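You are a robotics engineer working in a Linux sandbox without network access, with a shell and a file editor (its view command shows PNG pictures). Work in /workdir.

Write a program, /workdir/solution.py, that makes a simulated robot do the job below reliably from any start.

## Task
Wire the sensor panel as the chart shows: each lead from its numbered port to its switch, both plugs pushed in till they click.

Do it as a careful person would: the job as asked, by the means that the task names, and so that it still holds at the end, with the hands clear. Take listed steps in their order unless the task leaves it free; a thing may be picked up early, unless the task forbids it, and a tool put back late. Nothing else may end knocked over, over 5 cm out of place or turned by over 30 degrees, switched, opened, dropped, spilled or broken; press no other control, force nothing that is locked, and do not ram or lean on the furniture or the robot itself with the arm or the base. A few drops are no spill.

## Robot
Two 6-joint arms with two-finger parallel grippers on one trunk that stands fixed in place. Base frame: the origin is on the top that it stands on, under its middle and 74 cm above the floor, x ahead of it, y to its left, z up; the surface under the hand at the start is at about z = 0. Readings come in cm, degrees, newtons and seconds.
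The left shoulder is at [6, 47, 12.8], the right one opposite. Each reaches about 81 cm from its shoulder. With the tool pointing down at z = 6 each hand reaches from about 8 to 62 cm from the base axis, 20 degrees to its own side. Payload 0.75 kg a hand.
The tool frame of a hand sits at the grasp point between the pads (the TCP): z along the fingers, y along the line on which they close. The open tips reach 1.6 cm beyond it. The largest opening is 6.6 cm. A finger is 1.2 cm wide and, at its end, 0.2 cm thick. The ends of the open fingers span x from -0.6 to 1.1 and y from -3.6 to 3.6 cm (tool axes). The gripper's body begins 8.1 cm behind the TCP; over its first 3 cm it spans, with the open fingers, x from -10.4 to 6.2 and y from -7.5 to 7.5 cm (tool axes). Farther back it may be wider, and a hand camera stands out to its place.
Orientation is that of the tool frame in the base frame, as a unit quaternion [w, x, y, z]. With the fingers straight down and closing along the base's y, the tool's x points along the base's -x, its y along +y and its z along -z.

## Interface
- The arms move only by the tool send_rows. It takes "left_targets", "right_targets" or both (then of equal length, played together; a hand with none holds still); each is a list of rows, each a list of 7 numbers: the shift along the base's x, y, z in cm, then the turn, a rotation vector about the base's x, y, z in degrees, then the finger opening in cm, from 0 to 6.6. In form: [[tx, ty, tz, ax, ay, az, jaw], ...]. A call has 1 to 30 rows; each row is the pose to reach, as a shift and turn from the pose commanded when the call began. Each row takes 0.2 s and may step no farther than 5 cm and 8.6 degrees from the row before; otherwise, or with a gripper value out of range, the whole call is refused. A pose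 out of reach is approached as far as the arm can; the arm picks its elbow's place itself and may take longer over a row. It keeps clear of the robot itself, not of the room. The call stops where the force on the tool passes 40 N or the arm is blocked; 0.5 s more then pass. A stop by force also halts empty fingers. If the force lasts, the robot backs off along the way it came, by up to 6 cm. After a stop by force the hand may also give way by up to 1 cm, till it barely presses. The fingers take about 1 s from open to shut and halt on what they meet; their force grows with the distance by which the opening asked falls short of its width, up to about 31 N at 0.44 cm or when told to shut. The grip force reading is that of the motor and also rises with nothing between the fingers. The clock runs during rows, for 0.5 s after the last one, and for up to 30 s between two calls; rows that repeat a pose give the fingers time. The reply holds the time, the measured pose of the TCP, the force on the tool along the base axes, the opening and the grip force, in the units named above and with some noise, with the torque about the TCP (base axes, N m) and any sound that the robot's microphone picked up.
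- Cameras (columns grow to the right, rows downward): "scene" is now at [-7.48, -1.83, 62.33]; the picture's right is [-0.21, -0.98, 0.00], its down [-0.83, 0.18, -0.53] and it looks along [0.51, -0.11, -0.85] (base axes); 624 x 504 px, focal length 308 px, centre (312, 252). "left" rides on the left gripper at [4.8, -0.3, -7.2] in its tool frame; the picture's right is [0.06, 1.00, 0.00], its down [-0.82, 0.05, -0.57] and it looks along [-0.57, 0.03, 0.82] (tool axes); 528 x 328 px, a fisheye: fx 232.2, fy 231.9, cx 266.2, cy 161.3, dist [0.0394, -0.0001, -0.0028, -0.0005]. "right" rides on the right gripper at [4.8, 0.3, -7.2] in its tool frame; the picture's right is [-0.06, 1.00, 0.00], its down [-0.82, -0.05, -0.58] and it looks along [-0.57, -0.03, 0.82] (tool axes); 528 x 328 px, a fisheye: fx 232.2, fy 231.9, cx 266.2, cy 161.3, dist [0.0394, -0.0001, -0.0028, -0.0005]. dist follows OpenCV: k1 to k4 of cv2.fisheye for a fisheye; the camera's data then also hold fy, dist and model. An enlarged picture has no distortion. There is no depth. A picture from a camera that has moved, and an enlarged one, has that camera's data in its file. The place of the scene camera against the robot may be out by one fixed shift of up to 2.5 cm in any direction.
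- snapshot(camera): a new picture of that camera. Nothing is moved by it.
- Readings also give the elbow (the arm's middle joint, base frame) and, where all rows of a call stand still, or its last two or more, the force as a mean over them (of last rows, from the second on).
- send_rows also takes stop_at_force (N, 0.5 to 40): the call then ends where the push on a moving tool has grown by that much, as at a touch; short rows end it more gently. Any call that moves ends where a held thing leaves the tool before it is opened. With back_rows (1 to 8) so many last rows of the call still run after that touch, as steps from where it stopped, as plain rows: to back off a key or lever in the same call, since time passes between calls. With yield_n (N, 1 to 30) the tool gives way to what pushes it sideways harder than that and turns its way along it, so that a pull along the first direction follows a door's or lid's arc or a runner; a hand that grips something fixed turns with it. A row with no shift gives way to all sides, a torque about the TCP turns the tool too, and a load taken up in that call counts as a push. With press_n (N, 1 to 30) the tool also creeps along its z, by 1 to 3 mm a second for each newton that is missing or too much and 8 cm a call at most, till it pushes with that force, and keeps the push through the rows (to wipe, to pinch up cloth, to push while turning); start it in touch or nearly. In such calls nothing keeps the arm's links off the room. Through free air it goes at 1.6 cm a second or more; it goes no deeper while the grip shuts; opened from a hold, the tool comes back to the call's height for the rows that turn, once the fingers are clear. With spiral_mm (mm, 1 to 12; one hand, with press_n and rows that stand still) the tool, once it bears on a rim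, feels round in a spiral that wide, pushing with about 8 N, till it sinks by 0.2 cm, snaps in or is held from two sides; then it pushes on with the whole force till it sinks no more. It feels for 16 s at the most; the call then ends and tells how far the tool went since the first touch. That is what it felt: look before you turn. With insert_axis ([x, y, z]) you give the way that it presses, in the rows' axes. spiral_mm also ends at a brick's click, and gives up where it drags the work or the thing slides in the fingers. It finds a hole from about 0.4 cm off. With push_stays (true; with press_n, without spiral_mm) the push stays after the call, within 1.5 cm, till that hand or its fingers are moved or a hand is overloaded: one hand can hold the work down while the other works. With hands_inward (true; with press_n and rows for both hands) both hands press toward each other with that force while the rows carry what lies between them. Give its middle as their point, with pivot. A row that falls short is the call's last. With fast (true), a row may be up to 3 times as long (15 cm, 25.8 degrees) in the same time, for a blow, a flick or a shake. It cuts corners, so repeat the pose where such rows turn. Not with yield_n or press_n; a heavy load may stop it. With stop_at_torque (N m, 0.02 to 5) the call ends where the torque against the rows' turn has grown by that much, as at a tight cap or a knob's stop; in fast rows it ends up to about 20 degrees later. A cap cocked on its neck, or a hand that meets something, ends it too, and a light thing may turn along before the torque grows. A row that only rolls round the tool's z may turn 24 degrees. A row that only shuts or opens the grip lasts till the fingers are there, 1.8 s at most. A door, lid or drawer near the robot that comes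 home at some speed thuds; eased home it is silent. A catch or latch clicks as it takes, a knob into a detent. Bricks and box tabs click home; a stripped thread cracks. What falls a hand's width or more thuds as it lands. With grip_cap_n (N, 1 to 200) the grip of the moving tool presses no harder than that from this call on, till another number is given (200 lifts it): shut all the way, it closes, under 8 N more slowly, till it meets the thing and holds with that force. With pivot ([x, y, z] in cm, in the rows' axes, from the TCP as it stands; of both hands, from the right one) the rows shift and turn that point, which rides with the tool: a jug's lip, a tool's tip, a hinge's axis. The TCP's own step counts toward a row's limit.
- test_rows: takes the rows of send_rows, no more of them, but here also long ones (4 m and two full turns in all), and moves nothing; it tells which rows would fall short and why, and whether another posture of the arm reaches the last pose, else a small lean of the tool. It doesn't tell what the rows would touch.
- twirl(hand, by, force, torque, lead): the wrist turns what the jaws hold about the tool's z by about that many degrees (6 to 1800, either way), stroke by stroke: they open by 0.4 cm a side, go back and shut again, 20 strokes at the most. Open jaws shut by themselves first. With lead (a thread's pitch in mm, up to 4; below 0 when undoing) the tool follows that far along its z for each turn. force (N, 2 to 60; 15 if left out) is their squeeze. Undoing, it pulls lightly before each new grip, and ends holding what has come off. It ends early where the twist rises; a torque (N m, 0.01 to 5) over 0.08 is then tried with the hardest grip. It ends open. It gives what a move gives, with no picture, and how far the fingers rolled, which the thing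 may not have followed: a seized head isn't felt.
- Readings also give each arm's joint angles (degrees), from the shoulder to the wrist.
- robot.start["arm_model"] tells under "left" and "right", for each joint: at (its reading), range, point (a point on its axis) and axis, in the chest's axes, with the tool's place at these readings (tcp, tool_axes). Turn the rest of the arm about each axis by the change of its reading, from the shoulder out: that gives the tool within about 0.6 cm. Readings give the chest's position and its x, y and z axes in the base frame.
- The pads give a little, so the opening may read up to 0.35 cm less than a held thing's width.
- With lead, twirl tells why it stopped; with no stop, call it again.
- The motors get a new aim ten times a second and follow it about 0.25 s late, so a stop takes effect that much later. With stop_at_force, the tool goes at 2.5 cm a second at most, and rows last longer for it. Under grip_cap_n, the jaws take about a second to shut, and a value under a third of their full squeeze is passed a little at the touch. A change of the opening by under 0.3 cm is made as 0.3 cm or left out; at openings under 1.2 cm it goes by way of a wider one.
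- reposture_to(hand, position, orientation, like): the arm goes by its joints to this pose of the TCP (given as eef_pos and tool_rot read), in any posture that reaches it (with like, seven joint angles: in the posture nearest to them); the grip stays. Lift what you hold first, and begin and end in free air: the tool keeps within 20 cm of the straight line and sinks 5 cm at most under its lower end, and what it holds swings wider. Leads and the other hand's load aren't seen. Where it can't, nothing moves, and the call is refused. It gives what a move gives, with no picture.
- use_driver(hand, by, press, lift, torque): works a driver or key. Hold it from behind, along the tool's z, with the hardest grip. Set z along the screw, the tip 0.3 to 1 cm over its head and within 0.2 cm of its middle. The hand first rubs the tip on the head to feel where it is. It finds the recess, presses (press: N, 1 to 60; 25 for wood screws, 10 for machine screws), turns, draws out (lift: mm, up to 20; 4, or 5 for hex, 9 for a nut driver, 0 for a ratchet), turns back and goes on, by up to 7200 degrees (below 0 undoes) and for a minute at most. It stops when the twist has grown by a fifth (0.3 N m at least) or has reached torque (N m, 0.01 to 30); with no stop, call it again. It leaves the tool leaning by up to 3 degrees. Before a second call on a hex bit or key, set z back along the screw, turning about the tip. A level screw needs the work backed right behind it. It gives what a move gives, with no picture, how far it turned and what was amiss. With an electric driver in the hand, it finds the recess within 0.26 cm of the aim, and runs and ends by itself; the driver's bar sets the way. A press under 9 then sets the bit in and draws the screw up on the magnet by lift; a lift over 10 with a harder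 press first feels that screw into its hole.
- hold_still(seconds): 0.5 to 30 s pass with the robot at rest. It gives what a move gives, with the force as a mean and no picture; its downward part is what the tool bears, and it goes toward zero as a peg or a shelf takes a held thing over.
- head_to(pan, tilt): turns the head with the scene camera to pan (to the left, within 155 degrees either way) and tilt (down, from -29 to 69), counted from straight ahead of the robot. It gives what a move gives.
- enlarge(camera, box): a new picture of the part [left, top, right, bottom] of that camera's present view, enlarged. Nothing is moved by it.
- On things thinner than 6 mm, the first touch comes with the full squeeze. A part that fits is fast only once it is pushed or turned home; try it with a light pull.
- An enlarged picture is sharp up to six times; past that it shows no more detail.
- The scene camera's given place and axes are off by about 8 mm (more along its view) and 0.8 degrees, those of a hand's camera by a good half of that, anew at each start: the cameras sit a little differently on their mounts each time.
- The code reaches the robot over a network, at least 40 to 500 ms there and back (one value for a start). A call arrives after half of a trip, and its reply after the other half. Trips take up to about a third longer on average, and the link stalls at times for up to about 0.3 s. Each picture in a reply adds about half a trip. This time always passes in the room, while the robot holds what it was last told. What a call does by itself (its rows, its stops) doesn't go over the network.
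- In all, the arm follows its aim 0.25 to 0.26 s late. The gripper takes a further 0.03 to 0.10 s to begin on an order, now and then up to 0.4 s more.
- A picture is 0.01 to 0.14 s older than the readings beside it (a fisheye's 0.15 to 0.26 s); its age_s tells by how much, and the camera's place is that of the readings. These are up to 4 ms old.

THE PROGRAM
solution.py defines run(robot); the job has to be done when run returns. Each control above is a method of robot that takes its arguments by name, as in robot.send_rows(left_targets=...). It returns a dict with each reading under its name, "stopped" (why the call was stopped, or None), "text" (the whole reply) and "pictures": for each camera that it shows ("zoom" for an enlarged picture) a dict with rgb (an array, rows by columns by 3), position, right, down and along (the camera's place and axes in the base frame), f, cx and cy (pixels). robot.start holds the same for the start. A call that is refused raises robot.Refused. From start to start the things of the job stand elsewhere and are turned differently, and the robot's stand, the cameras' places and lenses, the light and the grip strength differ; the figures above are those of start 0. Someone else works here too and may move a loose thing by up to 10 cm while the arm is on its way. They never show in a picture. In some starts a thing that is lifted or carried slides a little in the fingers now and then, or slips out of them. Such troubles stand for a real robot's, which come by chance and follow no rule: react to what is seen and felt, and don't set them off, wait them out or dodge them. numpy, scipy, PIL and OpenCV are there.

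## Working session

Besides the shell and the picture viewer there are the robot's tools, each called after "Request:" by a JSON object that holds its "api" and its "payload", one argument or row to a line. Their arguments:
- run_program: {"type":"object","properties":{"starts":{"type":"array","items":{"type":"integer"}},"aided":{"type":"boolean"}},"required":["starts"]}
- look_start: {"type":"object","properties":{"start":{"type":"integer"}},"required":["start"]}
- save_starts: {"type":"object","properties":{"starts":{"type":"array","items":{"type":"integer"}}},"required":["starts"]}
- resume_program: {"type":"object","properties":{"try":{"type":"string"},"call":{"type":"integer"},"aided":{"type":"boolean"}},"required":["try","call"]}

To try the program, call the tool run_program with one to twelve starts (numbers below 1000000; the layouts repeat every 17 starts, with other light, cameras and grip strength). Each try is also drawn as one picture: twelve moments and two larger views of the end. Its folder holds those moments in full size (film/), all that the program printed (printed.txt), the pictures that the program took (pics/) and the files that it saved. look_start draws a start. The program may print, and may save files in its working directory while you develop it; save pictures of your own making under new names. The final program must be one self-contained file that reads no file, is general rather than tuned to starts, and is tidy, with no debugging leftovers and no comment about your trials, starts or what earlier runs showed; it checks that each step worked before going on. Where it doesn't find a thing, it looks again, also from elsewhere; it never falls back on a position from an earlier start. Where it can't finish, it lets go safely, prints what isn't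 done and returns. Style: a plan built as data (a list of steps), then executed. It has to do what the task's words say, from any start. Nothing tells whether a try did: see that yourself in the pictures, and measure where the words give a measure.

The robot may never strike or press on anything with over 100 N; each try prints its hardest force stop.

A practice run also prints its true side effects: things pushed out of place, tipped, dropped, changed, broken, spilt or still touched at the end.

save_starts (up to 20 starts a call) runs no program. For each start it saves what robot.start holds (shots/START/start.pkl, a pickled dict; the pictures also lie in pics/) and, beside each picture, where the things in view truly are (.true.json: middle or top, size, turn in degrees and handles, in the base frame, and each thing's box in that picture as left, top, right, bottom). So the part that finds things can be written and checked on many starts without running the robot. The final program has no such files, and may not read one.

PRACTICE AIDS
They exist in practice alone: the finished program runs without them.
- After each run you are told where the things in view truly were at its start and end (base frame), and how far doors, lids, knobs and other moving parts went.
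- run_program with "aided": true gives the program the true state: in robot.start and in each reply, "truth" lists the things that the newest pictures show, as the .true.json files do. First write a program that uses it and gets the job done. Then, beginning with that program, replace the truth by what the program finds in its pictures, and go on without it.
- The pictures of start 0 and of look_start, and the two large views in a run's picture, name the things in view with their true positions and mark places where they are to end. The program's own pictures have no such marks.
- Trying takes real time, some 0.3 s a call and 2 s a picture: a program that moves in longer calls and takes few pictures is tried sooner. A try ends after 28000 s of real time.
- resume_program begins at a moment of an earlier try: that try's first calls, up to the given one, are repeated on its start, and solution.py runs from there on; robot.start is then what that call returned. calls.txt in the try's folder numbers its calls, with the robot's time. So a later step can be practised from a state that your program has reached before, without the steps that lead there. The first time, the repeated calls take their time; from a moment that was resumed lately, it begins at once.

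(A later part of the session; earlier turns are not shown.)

View /workdir/v/a.png

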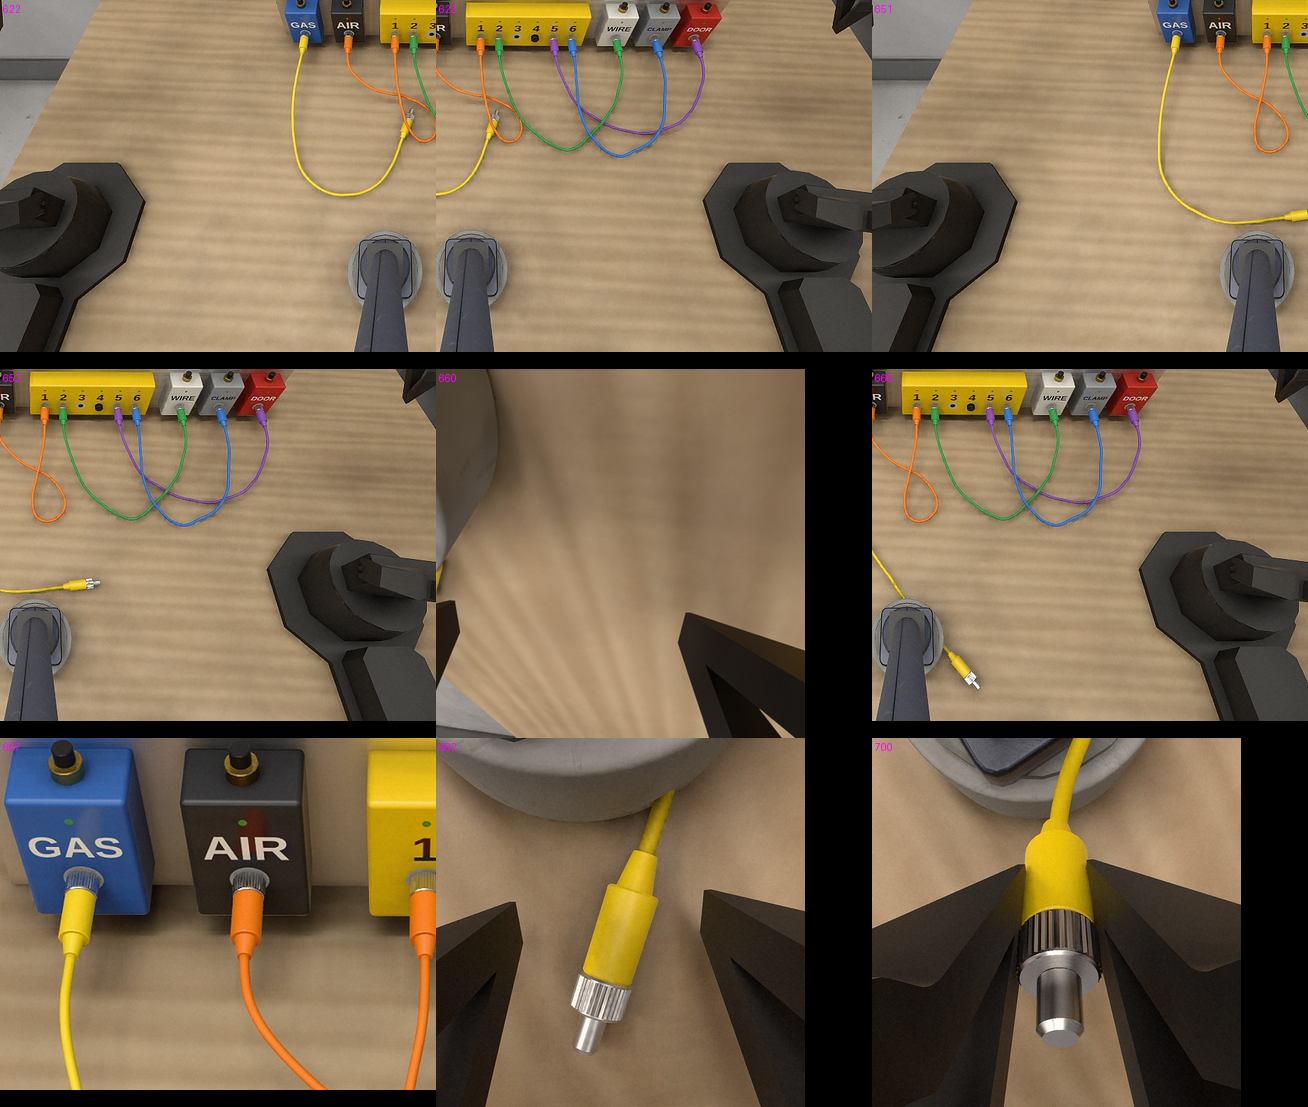

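```bash
cd /workdir && wc -l src/*.py && cat src/f_job.py
```

```text
   91 src/a_geom.py
    3 src/all.py
  127 src/b_arm.py
  473 src/c_vision.py
  160 src/d_hand.py
    9 src/dev.py
  205 src/e_grasp.py
  670 src/f_job.py
   22 src/hooks.py
 1760 total
# ---------------------------------------------------------------- the job

class Job:
    """What is known of the bench, and the actions that the plan is made of."""

    def __init__(self, robot):
        self.robot = robot
        self.hands = [Hand(robot, side) for side in SHOULDERS]
        self.scene = self.panel = None
        self.gaze = self.first_gaze = None
        self.scene_shift, self.scene_gains = np.zeros(3), View(robot.start["pictures"]["scene"]).gains()
        self.wiring, self.loose, self.cords, self.first_outs = {}, {}, {}, {}
        self.tugs, self.tried, self.laid, self.unseated = Counter(), [], [], set()

    # ------------------------------------------------------------ moving about

    def way(self, hand, p, R):
        return route(hand.side, hand.joints, inverse(hand.side, p, R), self.panel)

    def travel(self, hand, p, R, jaw=None):
        hand.follow(self.way(hand, p, R), jaw)

    def can_reach(self, grasp):
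        """Whether the arm gets over a plug and down to it without meeting the robot's body."""
        hand, (p, R) = grasp.hand, grasp.pose(grasp.plug)
        down = [inverse(hand.side, place, R) for place in (lifted(self.panel, p, p[2] + 6.3), approach(self.panel, p, R, 2.8), p)]
        try:
            return hand.can_follow(self.way(hand, lifted(self.panel, p, TRAVEL_HEIGHT), R) + down)
        except (Trouble, self.robot.Refused):
            return False

    def rise(self, hand):
        if hand.p[2] < TRAVEL_HEIGHT - 2:
            hand.glide(lifted(self.panel, hand.p, TRAVEL_HEIGHT), hand.R, 2)

    def climb(self, hand):
        """Go as high as the arm easily can, so that other leads slip off before the hand goes sideways."""
        self.rise(hand)
        for height in (26, 19):
            up = np.array([min(hand.p[0], 24), hand.p[1], height])
            q = inverse(hand.side, up, hand.R)
            if hand.p[2] < height - 2 and leeway(q) > 0 and hand.can_follow([q]):
                hand.glide(up, hand.R, 2)

    def sidestep(self, hand):
        """Get a hand away from a part of the robot's body that keeps it from rising."""
        def free(*places):
            return hand.can_follow([inverse(hand.side, p, hand.R) for p in places])

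        if not free(hand.p + 3 * UP):
            for p in sorted(hand.p + 4 * level(np.arange(0, 360, 45)) + UP, key=length, reverse=True):
                if self.panel.clearance(gripper_points(p, hand.R, hand.jaw)) > 0.5 and free(p, p + 3 * UP):
                    return hand.glide(p, hand.R)

    def park(self):
        """Both hands open and out at the sides, where they hide nothing."""
        for hand in sorted(self.hands, key=lambda hand: hand.p[2]):
            home = np.array([24 if self.panel else 30, np.sign(SHOULDERS[hand.side][1]) * 49, 27])
            if hand.flipped:
                self.rise(hand)
                hand.unflip(home, tool(0, 0))
            if length(hand.p - home) > 4 or hand.width < WIDE - 0.5:
                self.rise(hand)
                self.travel(hand, home, tool(0, 0), WIDE)

    def set_down(self, hand):
        """Lower what is in the hand to the top, clear of the panel, and draw the fingers out along their own line."""
        hand.relax()
        if hand.p[2] > 3:
            spot = hand.p - np.clip(13 - self.panel.gap(hand.p), 0, None) * self.panel.normal
            if hand.p[2] > TRAVEL_HEIGHT + 3:
                self.travel(hand, np.r_[spot[:2], TRAVEL_HEIGHT], tool(heading_of(spot - SHOULDERS[hand.side]), LEAN / 2))
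            else:
                hand.glide(spot, hand.R)
            hand.glide(np.r_[hand.p[:2], 2.6], hand.R)
            hand.set_jaw(2.6)
            hand.glide(hand.p - 7 * hand.R[:, 2], hand.R)

    def let_go(self, attempt):
        """After trouble: set down what is in the hand, or at last just open it, and get clear."""
        for hand in self.hands if self.panel else ():
            if attempt:
                self.sidestep(hand)
            if hand.jaw < 1 and hand.width > 0.25 and attempt < 2:
                self.set_down(hand)
            if hand.jaw < 1:
                hand.set_jaw(2.6)
            if attempt < 2:
                self.climb(hand)
        self.park()

    # ------------------------------------------------------------ looking

    def zoom(self, low, high):
        """An enlarged picture from the head of a box in the room."""
        uv = self.scene.pixel(box_corners(low, high) - self.scene_shift)
        box = np.clip([uv.min(0), uv.max(0)], 0, self.scene.size).ravel()
        reply = self.robot.enlarge(camera="scene", box=[int(b) for b in box])
        return View(reply["pictures"]["zoom"], self.scene_shift, self.scene_gains)

    def turn_head(self, gaze):
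        """Look at the bench in one of a few ways."""
        if gaze != self.gaze:
            pan, tilt = [(0, 56), (0, 49), (12, 58), (-12, 58), (0, 63)][gaze % 5]
            self.robot.head_to(pan=pan, tilt=tilt)
            self.gaze, self.scene = gaze, View(self.robot.snapshot(camera="scene")["pictures"]["scene"], gains=self.scene_gains)

    def calibrate(self, attempt):
        """Find where each hand's camera really sits, by the open fingers in its picture with the bare top behind them."""
        for hand in self.hands:
            shifts, side = [], np.sign(SHOULDERS[hand.side][1])
            for x, y, heading in ((20, 24, 0), (22, 30, -35), (22, 35, 0)):
                self.travel(hand, np.array([x, side * y, TRAVEL_HEIGHT + attempt]), tool(side * (heading - 5 * attempt), 0), WIDE)
                shift, score = hand.find_fingers()
                if score > 0.45 - 0.03 * attempt:
                    shifts.append(shift)
            agreeing = [shift for shift in shifts if sum(length(shift - other) < 0.25 for other in shifts) > 1]
            if not agreeing:
                raise Trouble(f"the {hand.side} fingers can't be made out")
            hand.camera_shift = np.median(agreeing, 0)
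            self.park()
        return True

    def read_panel(self, attempt):
        """Find the sockets, and read from the chart which two belong to each lead."""
        self.first_gaze = attempt
        self.turn_head(attempt)
        yellow = cv2.morphologyEx(self.scene.mask("yellow").astype(np.uint8), cv2.MORPH_OPEN, np.ones((3, 3)))
        count, _, sizes, centres = cv2.connectedComponentsWithStats(yellow)
        if count < 2:
            raise Trouble("the panel's hub isn't in view")
        hub = self.scene.hit(centres[1 + np.argmax(sizes[1:, cv2.CC_STAT_AREA])], 7 * UP)
        found, normal = find_sockets([self.zoom(hub + [-8, a, -4], hub + [6, b, 5]) for a, b in ((-4, 30), (-36, 2))], hub)
        labels = [socket_label(view, centre, normal) for centre, view in found]
        rows = read_chart(self.zoom(hub + [10, -30, -7], hub + [22, 30, 29]), hub + [18, 0, 12])
        if len(rows) != sum(not port for port, _ in labels) and attempt < 5:
            raise Trouble("the chart's rows and the panel's switches differ in number")
        colours, ports, switches = zip(*rows)
        ports = match_labels(ports, {k: form for k, (port, form) in enumerate(labels) if port})
        switches = match_labels(switches, {k: form for k, (port, form) in enumerate(labels) if not port})
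        self.wiring = {colour: (switch, port) for colour, port, switch in zip(colours, ports, switches)}
        self.panel = Panel(np.array([centre for centre, _ in found]), normal, labels)
        note("wiring", self.wiring, self.panel.sockets[0], heading_of(normal))
        return True

    def measure_panel(self, attempt):
        """Correct the head camera's place by what the hands' cameras see of the panel."""
        sockets, normal = self.panel.sockets, self.panel.normal
        shifts = []
        for hand in self.hands:
            between = (sockets[1:] + sockets[:-1]) / 2
            middle = between[np.argmin(np.abs(between[:, 1] - (0.12 + 0.06 * attempt) * SHOULDERS[hand.side][1]))]
            R = tool(heading_of(normal), LEAN)
            self.travel(hand, lifted(self.panel, middle - 12 * normal, TRAVEL_HEIGHT + 2), R)
            hand.glide(hand.p - 4 * UP, R)
            view = hand.look(middle + box_corners([0, -11, -2], [0, 11, 2]))
            offsets = [centre - sockets[k] for centre, _, k in sockets_in(view, middle, normal, self.panel.labels) if k is not None]
            if not offsets or length(np.median(offsets, 0)) > 7:
                raise Trouble(f"the {hand.side} hand doesn't see the sockets")
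            shifts.append(np.median(offsets, 0))
            self.park()
        shift = np.mean(shifts, 0) * [1, 1, 0]
        note("scene shift", shift, shifts)
        self.scene_shift, self.panel.sockets = self.scene_shift + shift, sockets + shift
        for hand, own in zip(self.hands, shifts):
            hand.panel_shift = own - shift
        return True

    def survey(self, attempt=0):
        """Find all loose plugs and where the leads lie, and see that the plugged ones are still in."""
        self.park()
        self.turn_head(self.first_gaze + attempt)
        panel = self.panel
        front = panel.sockets[:, 0].max()
        views = [self.zoom([-7, a, 0], [front + 4, b, 6]) for a, b in ((-5, 54), (-54, 5))]
        self.check_seating(measure=not attempt)
        seated = np.reshape([panel.seated(socket).at(GRIP) for socket in panel.plugged], (-1, 3))
        for colour in self.wiring:
            found, points = [], []
            for view in views:
                taken = view.hit(view.pixel(seated), RADIUS * UP)

                def on_top(p):
                    off_mast = np.hypot(np.maximum(p[:, 0], 0), p[:, 1]) > 4.8
                    return off_mast & (panel.gap(p) > -9) & ~panel.hides(view.position, p)

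                found += lying_plugs(view, colour, lambda p: on_top(p) & (cdist(p, taken).min(1, initial=9) > 1.7))
                points.append(cord_points(view, colour, on_top))
            self.cords[colour] = np.unique(np.vstack(points), axis=0)
            ends = []
            for plug in sorted(found, key=lambda plug: -plug.score):
                if plug.score > 0.7 and all(length(plug.at(GRIP) - end.at(GRIP)) > 2 for end in ends):
                    ends.append(plug)
            self.loose[colour] = ends[:sum(k not in panel.plugged for k in self.wiring[colour])]
        note("survey", {c[0]: [(*np.round(p.at(GRIP)[:2]).astype(int).tolist(), round(heading_of(p.axis)), round(p.score, 2)) for p in e] for c, e in self.loose.items() if e})
        return True

    def check_seating(self, measure):
        """Look closely whether a plug has come out, or stands out farther than the others or than it did at first."""
        panel, view, outs = self.panel, None, {}
        for socket, colour in sorted(panel.plugged.items()):
            home = panel.seated(socket)
            if view is None or not view.inside(view.pixel(home.at(np.array([-4, 1.5]))), 30).all():
                view = self.zoom(home.origin - [6, 17, 1], home.origin + [4, 2.5, 1])
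            if vacant(view, colour, home):
                print(f"The {panel.plugged.pop(socket)} plug has come out of its socket.")
                self.unseated.discard(socket)
            elif measure:
                seen = fit_plug(view, colour, home)
                outs[socket] = (home.origin - view.hit(view.pixel(seen.origin), home.origin)) @ home.axis if seen.score > 0.4 else TIP
        if measure:
            changes = {socket: out - self.first_outs.setdefault(socket, out) for socket, out in outs.items()}
            usual, drift = np.median([0, *outs.values()]), np.median([0, *changes.values()])
            self.unseated = {socket for socket, out in outs.items() if out - usual > (0.08 if changes[socket] - drift > 0.12 else 0.2)}
            note("  seat", " ".join(f"{k}:{outs[k]:.2f}({changes[k]:.2f})" for k in outs), self.unseated)

    def ends(self, colour, socket):
        """The end of a lead that goes into this socket, and its other end; a hidden one has no score."""
        panel, cord = self.panel, self.cords[colour]
        other = sum(self.wiring[colour]) - socket
        ends = list(self.loose[colour])
        if other in panel.plugged:
            ends.append(panel.seated(other))
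        if not ends or not len(cord):
            raise Trouble(f"no {colour} plug is in view")
        if len(ends) == 1:
            arc = np.nan_to_num(trace(cord, ends[0].at(GRIP)), posinf=0)
            last, before = (cord[np.argsort(np.abs(arc - arc.max() + k))[:8]].mean(0) for k in (0, 3))
            ends.insert(0, lying(last, heading_of(last - before)))
        if other not in panel.plugged:
            ends.sort(key=lambda end: end.origin[1] * (socket - other))
        return ends

    def other_leads(self, colour, fixed=False):
        """Points of the other leads, or only of those that are plugged in."""
        others = set(self.panel.plugged.values() if fixed else self.cords) - {colour}
        return np.vstack([np.zeros((0, 2))] + [self.cords[other] for other in others])

    def failures(self, grasp):
        """What speaks against a grasp because the same hand has just tried about there in vain."""
        return 6 * sum(hand is grasp.hand and length(place - grasp.plug.at(GRIP)) < 3 for hand, place in self.tried)

    def look_at_held(self, hand, colour, held, also=()):
        """The held plug's pose in the hand, and the view that shows it."""
        if hand.width < 1:
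            raise Trouble(f"the {colour} plug has slipped out")
        guess = hand.in_room(held)
        view = hand.look([guess.at(-3.6), guess.at(TIP + 0.3), *also])
        held = hand.in_hand(fit_plug(view, colour, guess, held=True))
        note("   held", held.origin, held.axis, round(held.score, 2), "w", hand.width)
        return held, view

    # ------------------------------------------------------------ handling

    def hover(self, grasp):
        """Bring the open hand over a plug; gives the view from there."""
        hand, plug = grasp.hand, grasp.plug
        p, R = grasp.pose(plug)
        self.tried.append((hand, plug.at(GRIP)))
        self.travel(hand, lifted(self.panel, p, max(TRAVEL_HEIGHT, p[2] + 7)), R, WIDE)
        hand.glide(lifted(self.panel, p, p[2] + 6.3), R)
        hand.learn_sag()
        return hand.look(plug.at(GRIP) + box_corners([-4.5, -4.5, 0], [4.5, 4.5, 0]))

    def pick(self, colour, grasp, wary=False):
        """Take a plug from the top or out of a socket and lift it; gives its pose in the hand. If wary, a crossed one is left."""
        def possible(other):
            p, R = other.pose(seen)
            q = inverse(hand.side, p, R)
            return leeway(q) > 0 and grasp_room(panel, p - shift, R, other.opening()) > 0.3 and hand.can_follow([q])

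        def check_uncrossed():
< truncated lines 284-404 >
...pose(grasp.plug), []
        for x, y in product(range(9, 38, 2), range(-41, 42, 2)):
            middle = np.array([x, y, RADIUS])
            drawn = length(end - middle) - place
            if 4 < drawn < 24 and length(middle - far_end) < slack and panel.gap(middle) > 7 and not in_the_way(fixed, start, middle):
                comes = lying(end - drawn * unit(end - middle), heading_of(end - middle))
                turned = about(2, wrap(heading_of(end - middle) - heading_of(end - start))) @ R
                cost = ((drawn - 11) / 6) ** 2 + crowding(litter, comes) + 0.3 * max(10 - panel.gap(comes.origin), 0)
                cost += max(length(end - far_end) - length(comes.origin - far_end), 0) / 4 + 1.5 * in_the_way(litter, start, middle)
                ways.append((cost, p + middle - start + UP, turned, comes))
        return cheapest(ways, work_out)

    def plan_tug(self, colour, ends):
        """The grasp of a cord and the pose to draw it to that best free one of its ends, rather the first; or None."""
        def work_out(grasp, *details):
            cost, pose = self.tug_goal(colour, *details, grasp) if self.can_reach(grasp) else (np.inf, None)
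            return cost, (grasp, pose)

        cord, litter, ways = self.cords[colour], self.other_leads(colour), []
        for extra, (stuck, other) in ((0, ends), (2, ends[::-1])):
            arc, back = trace(cord, stuck.at(GRIP)), trace(cord, other.at(GRIP))
            for place in range(5, 31, 2) if stuck.origin[2] < 3 else ():
                piece = cord_at(cord, arc, place)
                slack = np.inf if other.origin[2] < 3 else (back[np.abs(arc - place) < 0.8] + 2).min(initial=LEAD_SPAN - place)
                for heading, hand in product((0, 180), self.hands) if piece and slack > HANGING else ():
                    turned = lying(piece.at(GRIP), heading_of(piece.axis) + heading)
                    for grasp in islice(grasps(self.panel, hand, turned, radius=CORD), 1):
                        cost = extra + abs(place - 7) / 4 + cramp(hand.side, *grasp.pose(turned)) / 2 + crowding(litter, turned)
                        ways.append((cost + grasp.cost + self.failures(grasp), grasp, stuck, other.at(GRIP), place, slack))
        return cheapest(sorted(ways, key=lambda way: way[0])[:20], work_out)[1]

    def tug(self, colour, grasp, pose):
        """Take a piece of cord and draw it along the top to a pose."""
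        hand, piece, panel = grasp.hand, grasp.plug, self.panel
        note("tug", colour, piece.at(GRIP), round(heading_of(piece.axis)), hand.side, grasp.skew, grasp.lean, grasp.roll, "gap", round(panel.gap(piece.at(GRIP)), 1), "to", pose[0])
        goal, turned = pose
        piece = find_cord(self.hover(grasp), colour, piece, 4.5)
        shift = piece.origin - grasp.plug.origin
        p, R = grasp.pose(piece)
        hand.prepare(p, R, -UP)
        hand.place(approach(panel, p - shift, R, 2.8) + shift, R, max(grasp.opening(), 4.0), share=1)
        view = hand.look(piece.at(GRIP) + box_corners([-3, -3, 0], [3, 3, 0]))
        piece = find_cord(view, colour, piece, 2)
        p, R = grasp.pose(piece)
        note("   cord", shift, piece.origin - grasp.plug.origin)
        hand.place(approach(panel, p, R, 1.8), R, best_hold(view, colour, piece, grasp)[1])
        hand.touch_down(approach(panel, p, R, 0.8), R)
        hand.set_jaw(0)
        note("   shut", hand.width, hand.p - p)
        if hand.width < 0.2:
            raise Trouble(f"the fingers missed the {colour} cord")
        if panel.gap(hand.p) < 7:
            hand.glide(lifted(panel, hand.p, hand.p[2] + 0.6), R, 1)
        hand.glide(hand.p + 0.4 * (goal - hand.p) + 0.6 * UP, R)
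        hand.glide(goal, turned, 1)
        hand.set_jaw(2.4)
        self.climb(hand)

    def find_socket(self, hand, colour, held, socket, roll):
        """Look along the held plug for the socket, told by its label or else by its place."""
        panel, normal = self.panel, self.panel.normal
        centre = panel.sockets[socket] + hand.panel_shift
        spacing = np.sort(np.linalg.norm(panel.sockets - panel.sockets[socket], axis=1))[1]
        for aside in (0, -1.2, 1.2, -2.2, 2.2):
            p, R = pose_for(held, Plug(centre - (TIP + 4) * normal - 0.9 * UP + aside * panel.left, normal), roll)
            hand.prepare(p, R, normal)
            hand.place(p, R, share=1)
            held, view = self.look_at_held(hand, colour, held, [centre + 4.3 * UP])
            if held.score < 0.45 and not well_held(held):
                raise Trouble(f"the {colour} plug has turned in the fingers")
            for seen, facing, label in sockets_in(view, centre, normal, panel.labels):
                near = np.all(np.abs((seen - centre) @ np.c_[normal, panel.left, UP]) < [3, 0.45 * spacing, 2])
                if label == socket or (label is None and near):
                    return held, seen, facing
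                if label is not None:
                    centre = seen + panel.sockets[socket] - panel.sockets[label]
        raise Trouble("the socket isn't where it was expected")

    def line_up(self, hand, colour, held, centre, facing, roll):
        """Bring the pin close before the hole; gives the pose at which it would touch."""
        R, doubts = pose_for(held, Plug(centre, facing), roll)[1], 0
        for step, (gap, drop) in enumerate([(2.2, 0.7), (0.9, 0), (0.4, 0), (0.3, 0), (0.3, 0), (0.3, 0)]):
            hand.place(centre - gap * facing - drop * UP - R @ held.at(TIP), R)
            seen, view = self.look_at_held(hand, colour, held, [centre + 2 * UP])
            if drop:
                holes = view.hit(view.pixel(find_holes(view, centre)), centre, facing)
                *ring, score = fit_ring(view, min(holes, key=lambda hole: length(hole - centre), default=centre), facing, 2)
            else:
                *ring, score = fit_ring(view, centre, facing, 0.01, (0, 181))
            if min(seen.score, score) < 0.35:
                note("   ring doubt", round(score, 2))
                doubts += 1
                if doubts > 1:
                    raise Trouble("the pin or the socket can't be seen well")
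                continue
            held, (centre, facing) = seen, ring
            if drop:
                R = pose_for(held, Plug(centre, facing), roll)[1]
            miss = centre - hand.in_room(held).at(TIP)
            aside = miss - (miss @ facing) * facing
            touch = hand.p + aside + (miss @ facing) * self.panel.normal
            note("   ring", centre, round(heading_of(facing), 1), round(pitch_of(facing), 1), round(score, 2), "miss", round(miss @ facing, 2), aside)
            if step >= 2 and length(aside) < 0.03 + 0.02 * step:
                break
        return held, centre, touch, R

    def push_home(self, hand, held, touch, R):
        """Push straight in with a growing force; tells whether the plug clicked home."""
        normal, clicks = self.panel.normal, hand.clicks
        hand.glide(touch, R, 0.15)
        offset, steer = hand.sag + hand.way * BAND / 2, np.zeros(6)
        for force in range(2, 25, 2):
            depth = (hand.p - touch) @ normal
            if hand.clicks > clicks or (force > 8 and depth < 0.15):
                break
            line = inverse(hand.side, touch + depth * normal, R)
            steer -= 0.3 * (hand.joints - line)
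            load = joint_torques(hand.side, line, held.at(GRIP), force * normal) / STIFFNESS
            aim = inverse(hand.side, touch + (depth + 0.2) * normal, R) + offset + load + steer
            try:
                hand.play([(hand.aim + aim) / 2, aim, aim])
            except Trouble:
                break
            note("   push", force, hand.p - touch, turn_vector(hand.R @ R.T), hand.clicks > clicks)
        hand.relax()
        return hand.clicks > clicks

    def insert(self, hand, colour, held, socket, roll, whole):
        """Carry a held plug to its socket and push it home; whole tells that its lead is to be lifted out first."""
        panel = self.panel
        note("insert", colour, socket, hand.side, roll)
        centre = panel.sockets[socket] + hand.panel_shift
        p, R = pose_for(held, Plug(centre - (TIP + 5) * panel.normal, panel.normal), roll)
        (self.lift_out if whole else self.travel)(hand, lifted(panel, p, TRAVEL_HEIGHT), R)
        hand.glide(p, R)
        hand.learn_sag()
        held, centre, facing = self.find_socket(hand, colour, held, socket, roll)
        for _ in range(3):
            held, centre, touch, R = self.line_up(hand, colour, held, centre, facing, roll)
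            if self.push_home(hand, held, touch, R):
                panel.plugged[socket], self.laid = colour, []
                self.first_outs.pop(socket, None)
                hand.set_jaw(2.1)
                hand.glide(hand.p - 3 * hand.R[:, 2], hand.R, 1)
                self.rise(hand)
                return
            hand.glide(touch - 2 * panel.normal, R, 0.5)
            held = self.look_at_held(hand, colour, held)[0]
        raise Trouble(f"the {colour} plug didn't click in")

    # ------------------------------------------------------------ the step for one plug

    def entry(self, hand, sockets, held=None):
        """Cost, roll and socket of this hand's best way into one of these sockets, rather into the first."""
        ways = [(*best_entry(self.panel, hand, socket, held), socket) for socket in sockets]
        return min((cost + DETOUR / 2 * rank, roll, socket) for rank, (cost, roll, socket) in enumerate(ways))

    def choose_grasp(self, colour, ends, sockets):
        """The best grasp of one of these ends, or None; a hand that can't go on to a socket counts as a detour."""
        def cost(grasp):
            return grasp.cost + (detours[grasp.hand] if abs(grasp.lean - LEAN) < 10 else DETOUR)

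        detours = {hand: min(self.entry(hand, sockets)[0], DETOUR) for hand in self.hands}
        choices = [grasp for hand, end in product(self.hands, ends) for grasp in islice(grasps(self.panel, hand, end), 8)]
        for grasp in choices:
            buried = len(sockets) > 1 and in_the_way(self.other_leads(colour, fixed=True), grasp.plug.at(-2), grasp.plug.at(-9))
            grasp.cost += min(crowding(self.other_leads(colour), grasp.plug) + 7 * buried, 9) + self.failures(grasp)
        return next(filter(self.can_reach, sorted(choices, key=cost)[:12]), None)

    def reseat(self, colour, socket, whole):
        """Draw a plug out of its socket and push it in anew; whole tells that its lead is to be lifted out between."""
        panel = self.panel
        del panel.plugged[socket]
        try:
            grasp = self.choose_grasp(colour, [panel.seated(socket)], [socket])
            if not grasp:
                raise Trouble(f"the {colour} plug can't be taken in its socket")
            held = self.pick(colour, grasp)
        except Trouble:
            panel.plugged[socket] = colour
            raise
        self.unseated.discard(socket)
        self.insert(grasp.hand, colour, held, socket, best_entry(panel, grasp.hand, socket, held)[1], whole)

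    def plug_in(self, attempt, colour, socket):
        """Bring one end of a lead into its socket, or else to a better place to start from."""
        panel = self.panel
        self.survey(attempt // 3)
        if socket in self.unseated:
            print(f"The {colour} plug isn't home in its socket.")
            self.reseat(colour, socket, whole=False)
        if socket in panel.plugged:
            return True
        plug, other = self.ends(colour, socket)
        sockets = [socket] + [k for k in self.wiring[colour] if k != socket and k not in panel.plugged]
        grasp = self.choose_grasp(colour, [end for end in (plug, other) if end.score], sockets)
        if grasp and grasp.plug is other:
            plug, other = other, plug
        if not grasp or grasp.cost > FAIR + 5 * self.tugs[colour]:
            self.tugs[colour] += 1
            tug = self.plan_tug(colour, (plug, other))
            if tug:
                self.tug(colour, *tug)
                return False
        if not grasp:
            if attempt > 3 and len(sockets) == 1:
                self.reseat(colour, sum(self.wiring[colour]) - socket, whole=True)
                return False
            raise Trouble(f"the {colour} lead can't be taken where it lies")
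        hand, taker = grasp.hand, min(self.hands, key=lambda hand: self.entry(hand, sockets))
        held = self.pick(colour, grasp, wary=self.tugs[colour] < 2)
        cost, roll, target = self.entry(hand, sockets, held)
        if held.score and hand.width < 1.45 and cost < DETOUR and well_held(held):
            self.insert(hand, colour, held, target, roll, whole=len(sockets) > 1)
        else:
            self.lay_down(hand, colour, held, plug, other, taker)
        return socket in panel.plugged

    def open_sockets(self):
        return [(colour, socket) for colour, pair in self.wiring.items() for socket in pair
                if socket not in self.panel.plugged or socket in self.unseated]


# ---------------------------------------------------------------- the plan

FIRST_STEPS = [(Job.calibrate,), (Job.read_panel,), (Job.measure_panel,), (Job.survey,)]


def wiring_steps(job):
    """Lead by lead, the one nearest to the panel first: its switch, then its port; at last a check."""
    def distance(item):
        return np.mean([job.panel.gap(end.origin) for end in job.loose[item[0]]] or 0)

    return [(Job.plug_in, *item) for item in sorted(job.open_sockets(), key=distance)] + [(Job.survey,)]


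def execute(job, plan, attempts=8):
    """Do each step till it reports that it is done; gives the steps that never did."""
    failed = []
    for step in plan:
        action, *arguments = step
        for attempt in range(attempts):
            note("==", action.__name__, *arguments, attempt)
            try:
                if action(job, attempt, *arguments):
                    break
            except (Trouble, ValueError, job.robot.Refused) as trouble:
                print(f"{action.__name__}: {trouble}")
                note("!!", trouble)
                recover(job)
        else:
            failed.append(step)
    return failed


def recover(job):
    for attempt in range(4):
        try:
            return job.let_go(attempt)
        except (Trouble, job.robot.Refused) as trouble:
            print(f"let_go: {trouble}")
            note("!!", trouble)


def run(robot):
    job = Job(robot)
    for step in FIRST_STEPS:
        if execute(job, [step]):
            print(f"Nothing is wired: {step[0].__name__} failed.")
            return
    for _ in range(3):
        if job.open_sockets():
            execute(job, wiring_steps(job))
    recover(job)
    for colour, socket in job.open_sockets():
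        print(f"Not done: the {colour} lead isn't in socket {socket + 1} from the left.")
    if not job.open_sockets():
        print("All leads are plugged in as the chart shows.")
```

```bash
cd /workdir && sed -n 275,410p src/f_job.py
```

```text
                raise Trouble(f"another lead lies across the {colour} plug")

        hand, plug, panel = grasp.hand, grasp.plug, self.panel
        note("pick", colour, hand.side, grasp.skew, grasp.lean, grasp.roll, round(grasp.cost, 1), "gap", round(panel.gap(plug.at(GRIP)), 1))
        view = self.hover(grasp)
        found = lying_plugs(view, colour, lambda points: np.linalg.norm(points - plug.at(GRIP), axis=1) < 4.5, plug.origin[2])
        if not found or found[0].score < 0.5:
            raise Trouble(f"the {colour} plug isn't where it was")
        seen = fit_plug(view, colour, found[0])
        shift = (seen.at(GRIP) - plug.at(GRIP)) * [1, 1, 0]
        note("   seen", seen.origin, round(heading_of(seen.axis)), round(pitch_of(seen.axis)), round(found[0].score, 2), round(seen.score, 2), "shift", shift)
        if length(shift) > 4 or level(heading_of(seen.axis)) @ plug.axis < 0.9:
            raise Trouble(f"the {colour} plug has moved")
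        check_uncrossed()
        if not possible(grasp):
            alike = (other for other in grasps(panel, hand, seen, shift) if abs(other.skew - grasp.skew) < 35)
            grasp = next(filter(possible, islice(alike, 10)), None)
            if grasp is None:
                raise Trouble(f"the {colour} plug is out of reach")
            note("   regrasp", grasp.skew, grasp.lean, grasp.roll)
        p, R = grasp.pose(seen)
        hand.prepare(p, R, p - approach(panel, p, R, 1))
        hand.place(approach(panel, p - shift, R, 2.8) + shift, R, max(grasp.opening(), 4.0), share=1)
        view = hand.look([seen.at(s) + side * across(seen.axis)[0] for s in (-4.5, 2.5) for side in (-2, 2)])
        seen = fit_plug(view, colour, seen)
        note("   seen", seen.origin, round(heading_of(seen.axis)), round(pitch_of(seen.axis)), round(seen.score, 2))
        if seen.score < 0.3:
            raise Trouble(f"the {colour} plug isn't where it was")
        check_uncrossed()
        along, opening = best_hold(view, colour, seen, grasp)
        p, R = grasp.pose(seen, along)
        hand.place(approach(panel, p, R, 1.8), R, opening)
        for deeper in (0, 0.6):
            hand.glide(p - deeper * UP, R, 0.5)
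            note("   down", hand.p - p, "z", hand.p[2])
            hand.set_jaw(0)
            note("   shut", hand.width, hand.p - p)
            if 1 < hand.width < 1.45:
                break
            empty = hand.width < 0.2
            hand.set_jaw(min(max(opening, hand.width + 1.2), WIDE))
            if deeper or not empty:
                raise Trouble(f"the fingers didn't close on the {colour} plug alone")
        drawn_out = np.r_[hand.p[:2], max(hand.p[2], p[2] + 0.4)] - 3.5 * level(heading_of(seen.axis))
        tip_caught = covered(view, colour, seen, 0, TIP + 2) > 0.25 > covered(view, colour, seen, -6, -BODY)
        if tip_caught and pose_cost(panel, hand.side, drawn_out, hand.R, 2.0, shift) < np.inf:
            note("   draw out")
            hand.glide(drawn_out, hand.R, 1)
        if panel.gap(hand.p) < 7:
            hand.glide(lifted(panel, hand.p, max(hand.p[2], 2.6)), hand.R, 1)
        self.rise(hand)
        hand.learn_sag()
        held, view = self.look_at_held(hand, colour, usual_hold(grasp, along))
        if held.score < 0.4:
            held = usual_hold(grasp, along)
        if crossed(view, colour, hand.in_room(held), -BODY if held.score else -BODY - CONE):
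            raise Trouble(f"another lead came up with the {colour} plug")
        self.tried, self.tugs[colour] = [], 0
        return held

    def lift_out(self, hand, p, R):
        """Lift the whole lead clear of the others, then lay it over them on the way down to a pose."""
        shoulder = SHOULDERS[hand.side]
        self.climb(hand)
        span = np.array([max(18, self.panel.sockets[:, 0].mean() - 18), p[1] - 30 * np.sign(shoulder[1]), 0]) - shoulder * [1, 1, 0]
        top = shoulder * [1, 1, 0] + np.clip(length(span), 38, 57) * unit(span) + HANG_HEIGHT * UP
        turned = tool(heading_of(span), 86)
        hand.sweep(self.way(hand, top, turned))
        spin = turn_vector(R @ turned.T)
        hand.sweep([inverse(hand.side, top + (p - top) * [np.sin(a), np.sin(a), 1 - np.cos(a)], turn(spin * a * 2 / np.pi) @ turned)
                    for a in np.linspace(0, np.pi / 2, 21)[1:]])

    def lay_down(self, hand, colour, held, near, far_end, taker):
        """Lay the held plug on a free spot near a given pose, where the taker can grasp it squarely."""
        panel, litter = self.panel, self.other_leads(colour)
        spots = []
        for gap, y, heading in product(range(11, 28, 2), range(-39, 40, 3), range(-135, 136, 15)):
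            middle = np.array([panel.sockets[:, 0].mean() - gap, y, RADIUS])
            span = (middle - far_end.at(-4)) * [1, 1, 0]
            if length(span) < LEAD_SPAN - 3 and middle[0] > 11:
                bend = abs(wrap(heading - heading_of(span)))
                cost = length(middle - near.at(GRIP)) / 8 + (wrap(heading - heading_of(near.axis)) / 90) ** 2 + (bend / 90) ** 2
                spots.append((cost + 3 * sum(length(middle - place) < 7 for place in self.laid), middle, heading))

        def work_out(middle, heading):
            spot = lying(middle, heading)
            pose = pose_for(held, spot)
            cost = pose_cost(panel, hand.side, *pose, 3.0)
            if cost < np.inf:
                cost += crowding(litter, spot) + square_cost(panel, taker, spot)
            if cost < np.inf:
                cost += grasp_cost(panel, taker, Plug(spot.at(SPRING), spot.axis)) / 3
            return cost, pose

        cost, pose = cheapest(spots, work_out)
        if cost == np.inf:
            raise Trouble(f"no place to lay the {colour} plug")
        p, R = pose
        p[2] = max(p[2], 1.6)
        self.laid.append(p)
        note("lay", p, round(heading_of(R @ held.axis)))
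        self.travel(hand, lifted(panel, p, TRAVEL_HEIGHT), R)
        hand.glide(p + 2 * UP, R)
        hand.learn_sag()
        hand.glide(p + 0.3 * UP, R, 0.6)
        hand.set_jaw(2.8)
        self.climb(hand)

    def tug_goal(self, colour, stuck, far_end, place, slack, grasp):
        """Cost and pose of the best place to draw a grasped piece of cord to, so that the stuck end comes to lie free."""
        def work_out(goal, turned, comes):
            cost = pose_cost(panel, hand.side, goal, turned, 3.0)
            if cost == np.inf or abs(inverse(hand.side, goal, turned)[5] - inverse(hand.side, p, R)[5]) > 120:
                return np.inf, None
            return cost + min(grasp_cost(panel, taker, comes) for taker in self.hands), (goal, turned)

        hand, panel, start, end = grasp.hand, self.panel, grasp.plug.at(GRIP), stuck.at(GRIP)
        litter, fixed = self.other_leads(colour), self.other_leads(colour, fixed=True)
        (p, R), ways = grasp.pose(grasp.plug), []
        for x, y in product(range(9, 38, 2), range(-41, 42, 2)):
            middle = np.array([x, y, RADIUS])
            drawn = length(end - middle) - place
            if 4 < drawn < 24 and length(middle - far_end) < slack and panel.gap(middle) > 7 and not in_the_way(fixed, start, middle):
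                comes = lying(end - drawn * unit(end - middle), heading_of(end - middle))
                turned = about(2, wrap(heading_of(end - middle) - heading_of(end - start))) @ R
                cost = ((drawn - 11) / 6) ** 2 + crowding(litter, comes) + 0.3 * max(10 - panel.gap(comes.origin), 0)
                cost += max(length(end - far_end) - length(comes.origin - far_end), 0) / 4 + 1.5 * in_the_way(litter, start, middle)
                ways.append((cost, p + middle - start + UP, turned, comes))
        return cheapest(ways, work_out)

    def plan_tug(self, colour, ends):
        """The grasp of a cord and the pose to draw it to that best free one of its ends, rather the first; or None."""
        def work_out(grasp, *details):
            cost, pose = self.tug_goal(colour, *details, grasp) if self.can_reach(grasp) else (np.inf, None)
            return cost, (grasp, pose)
```

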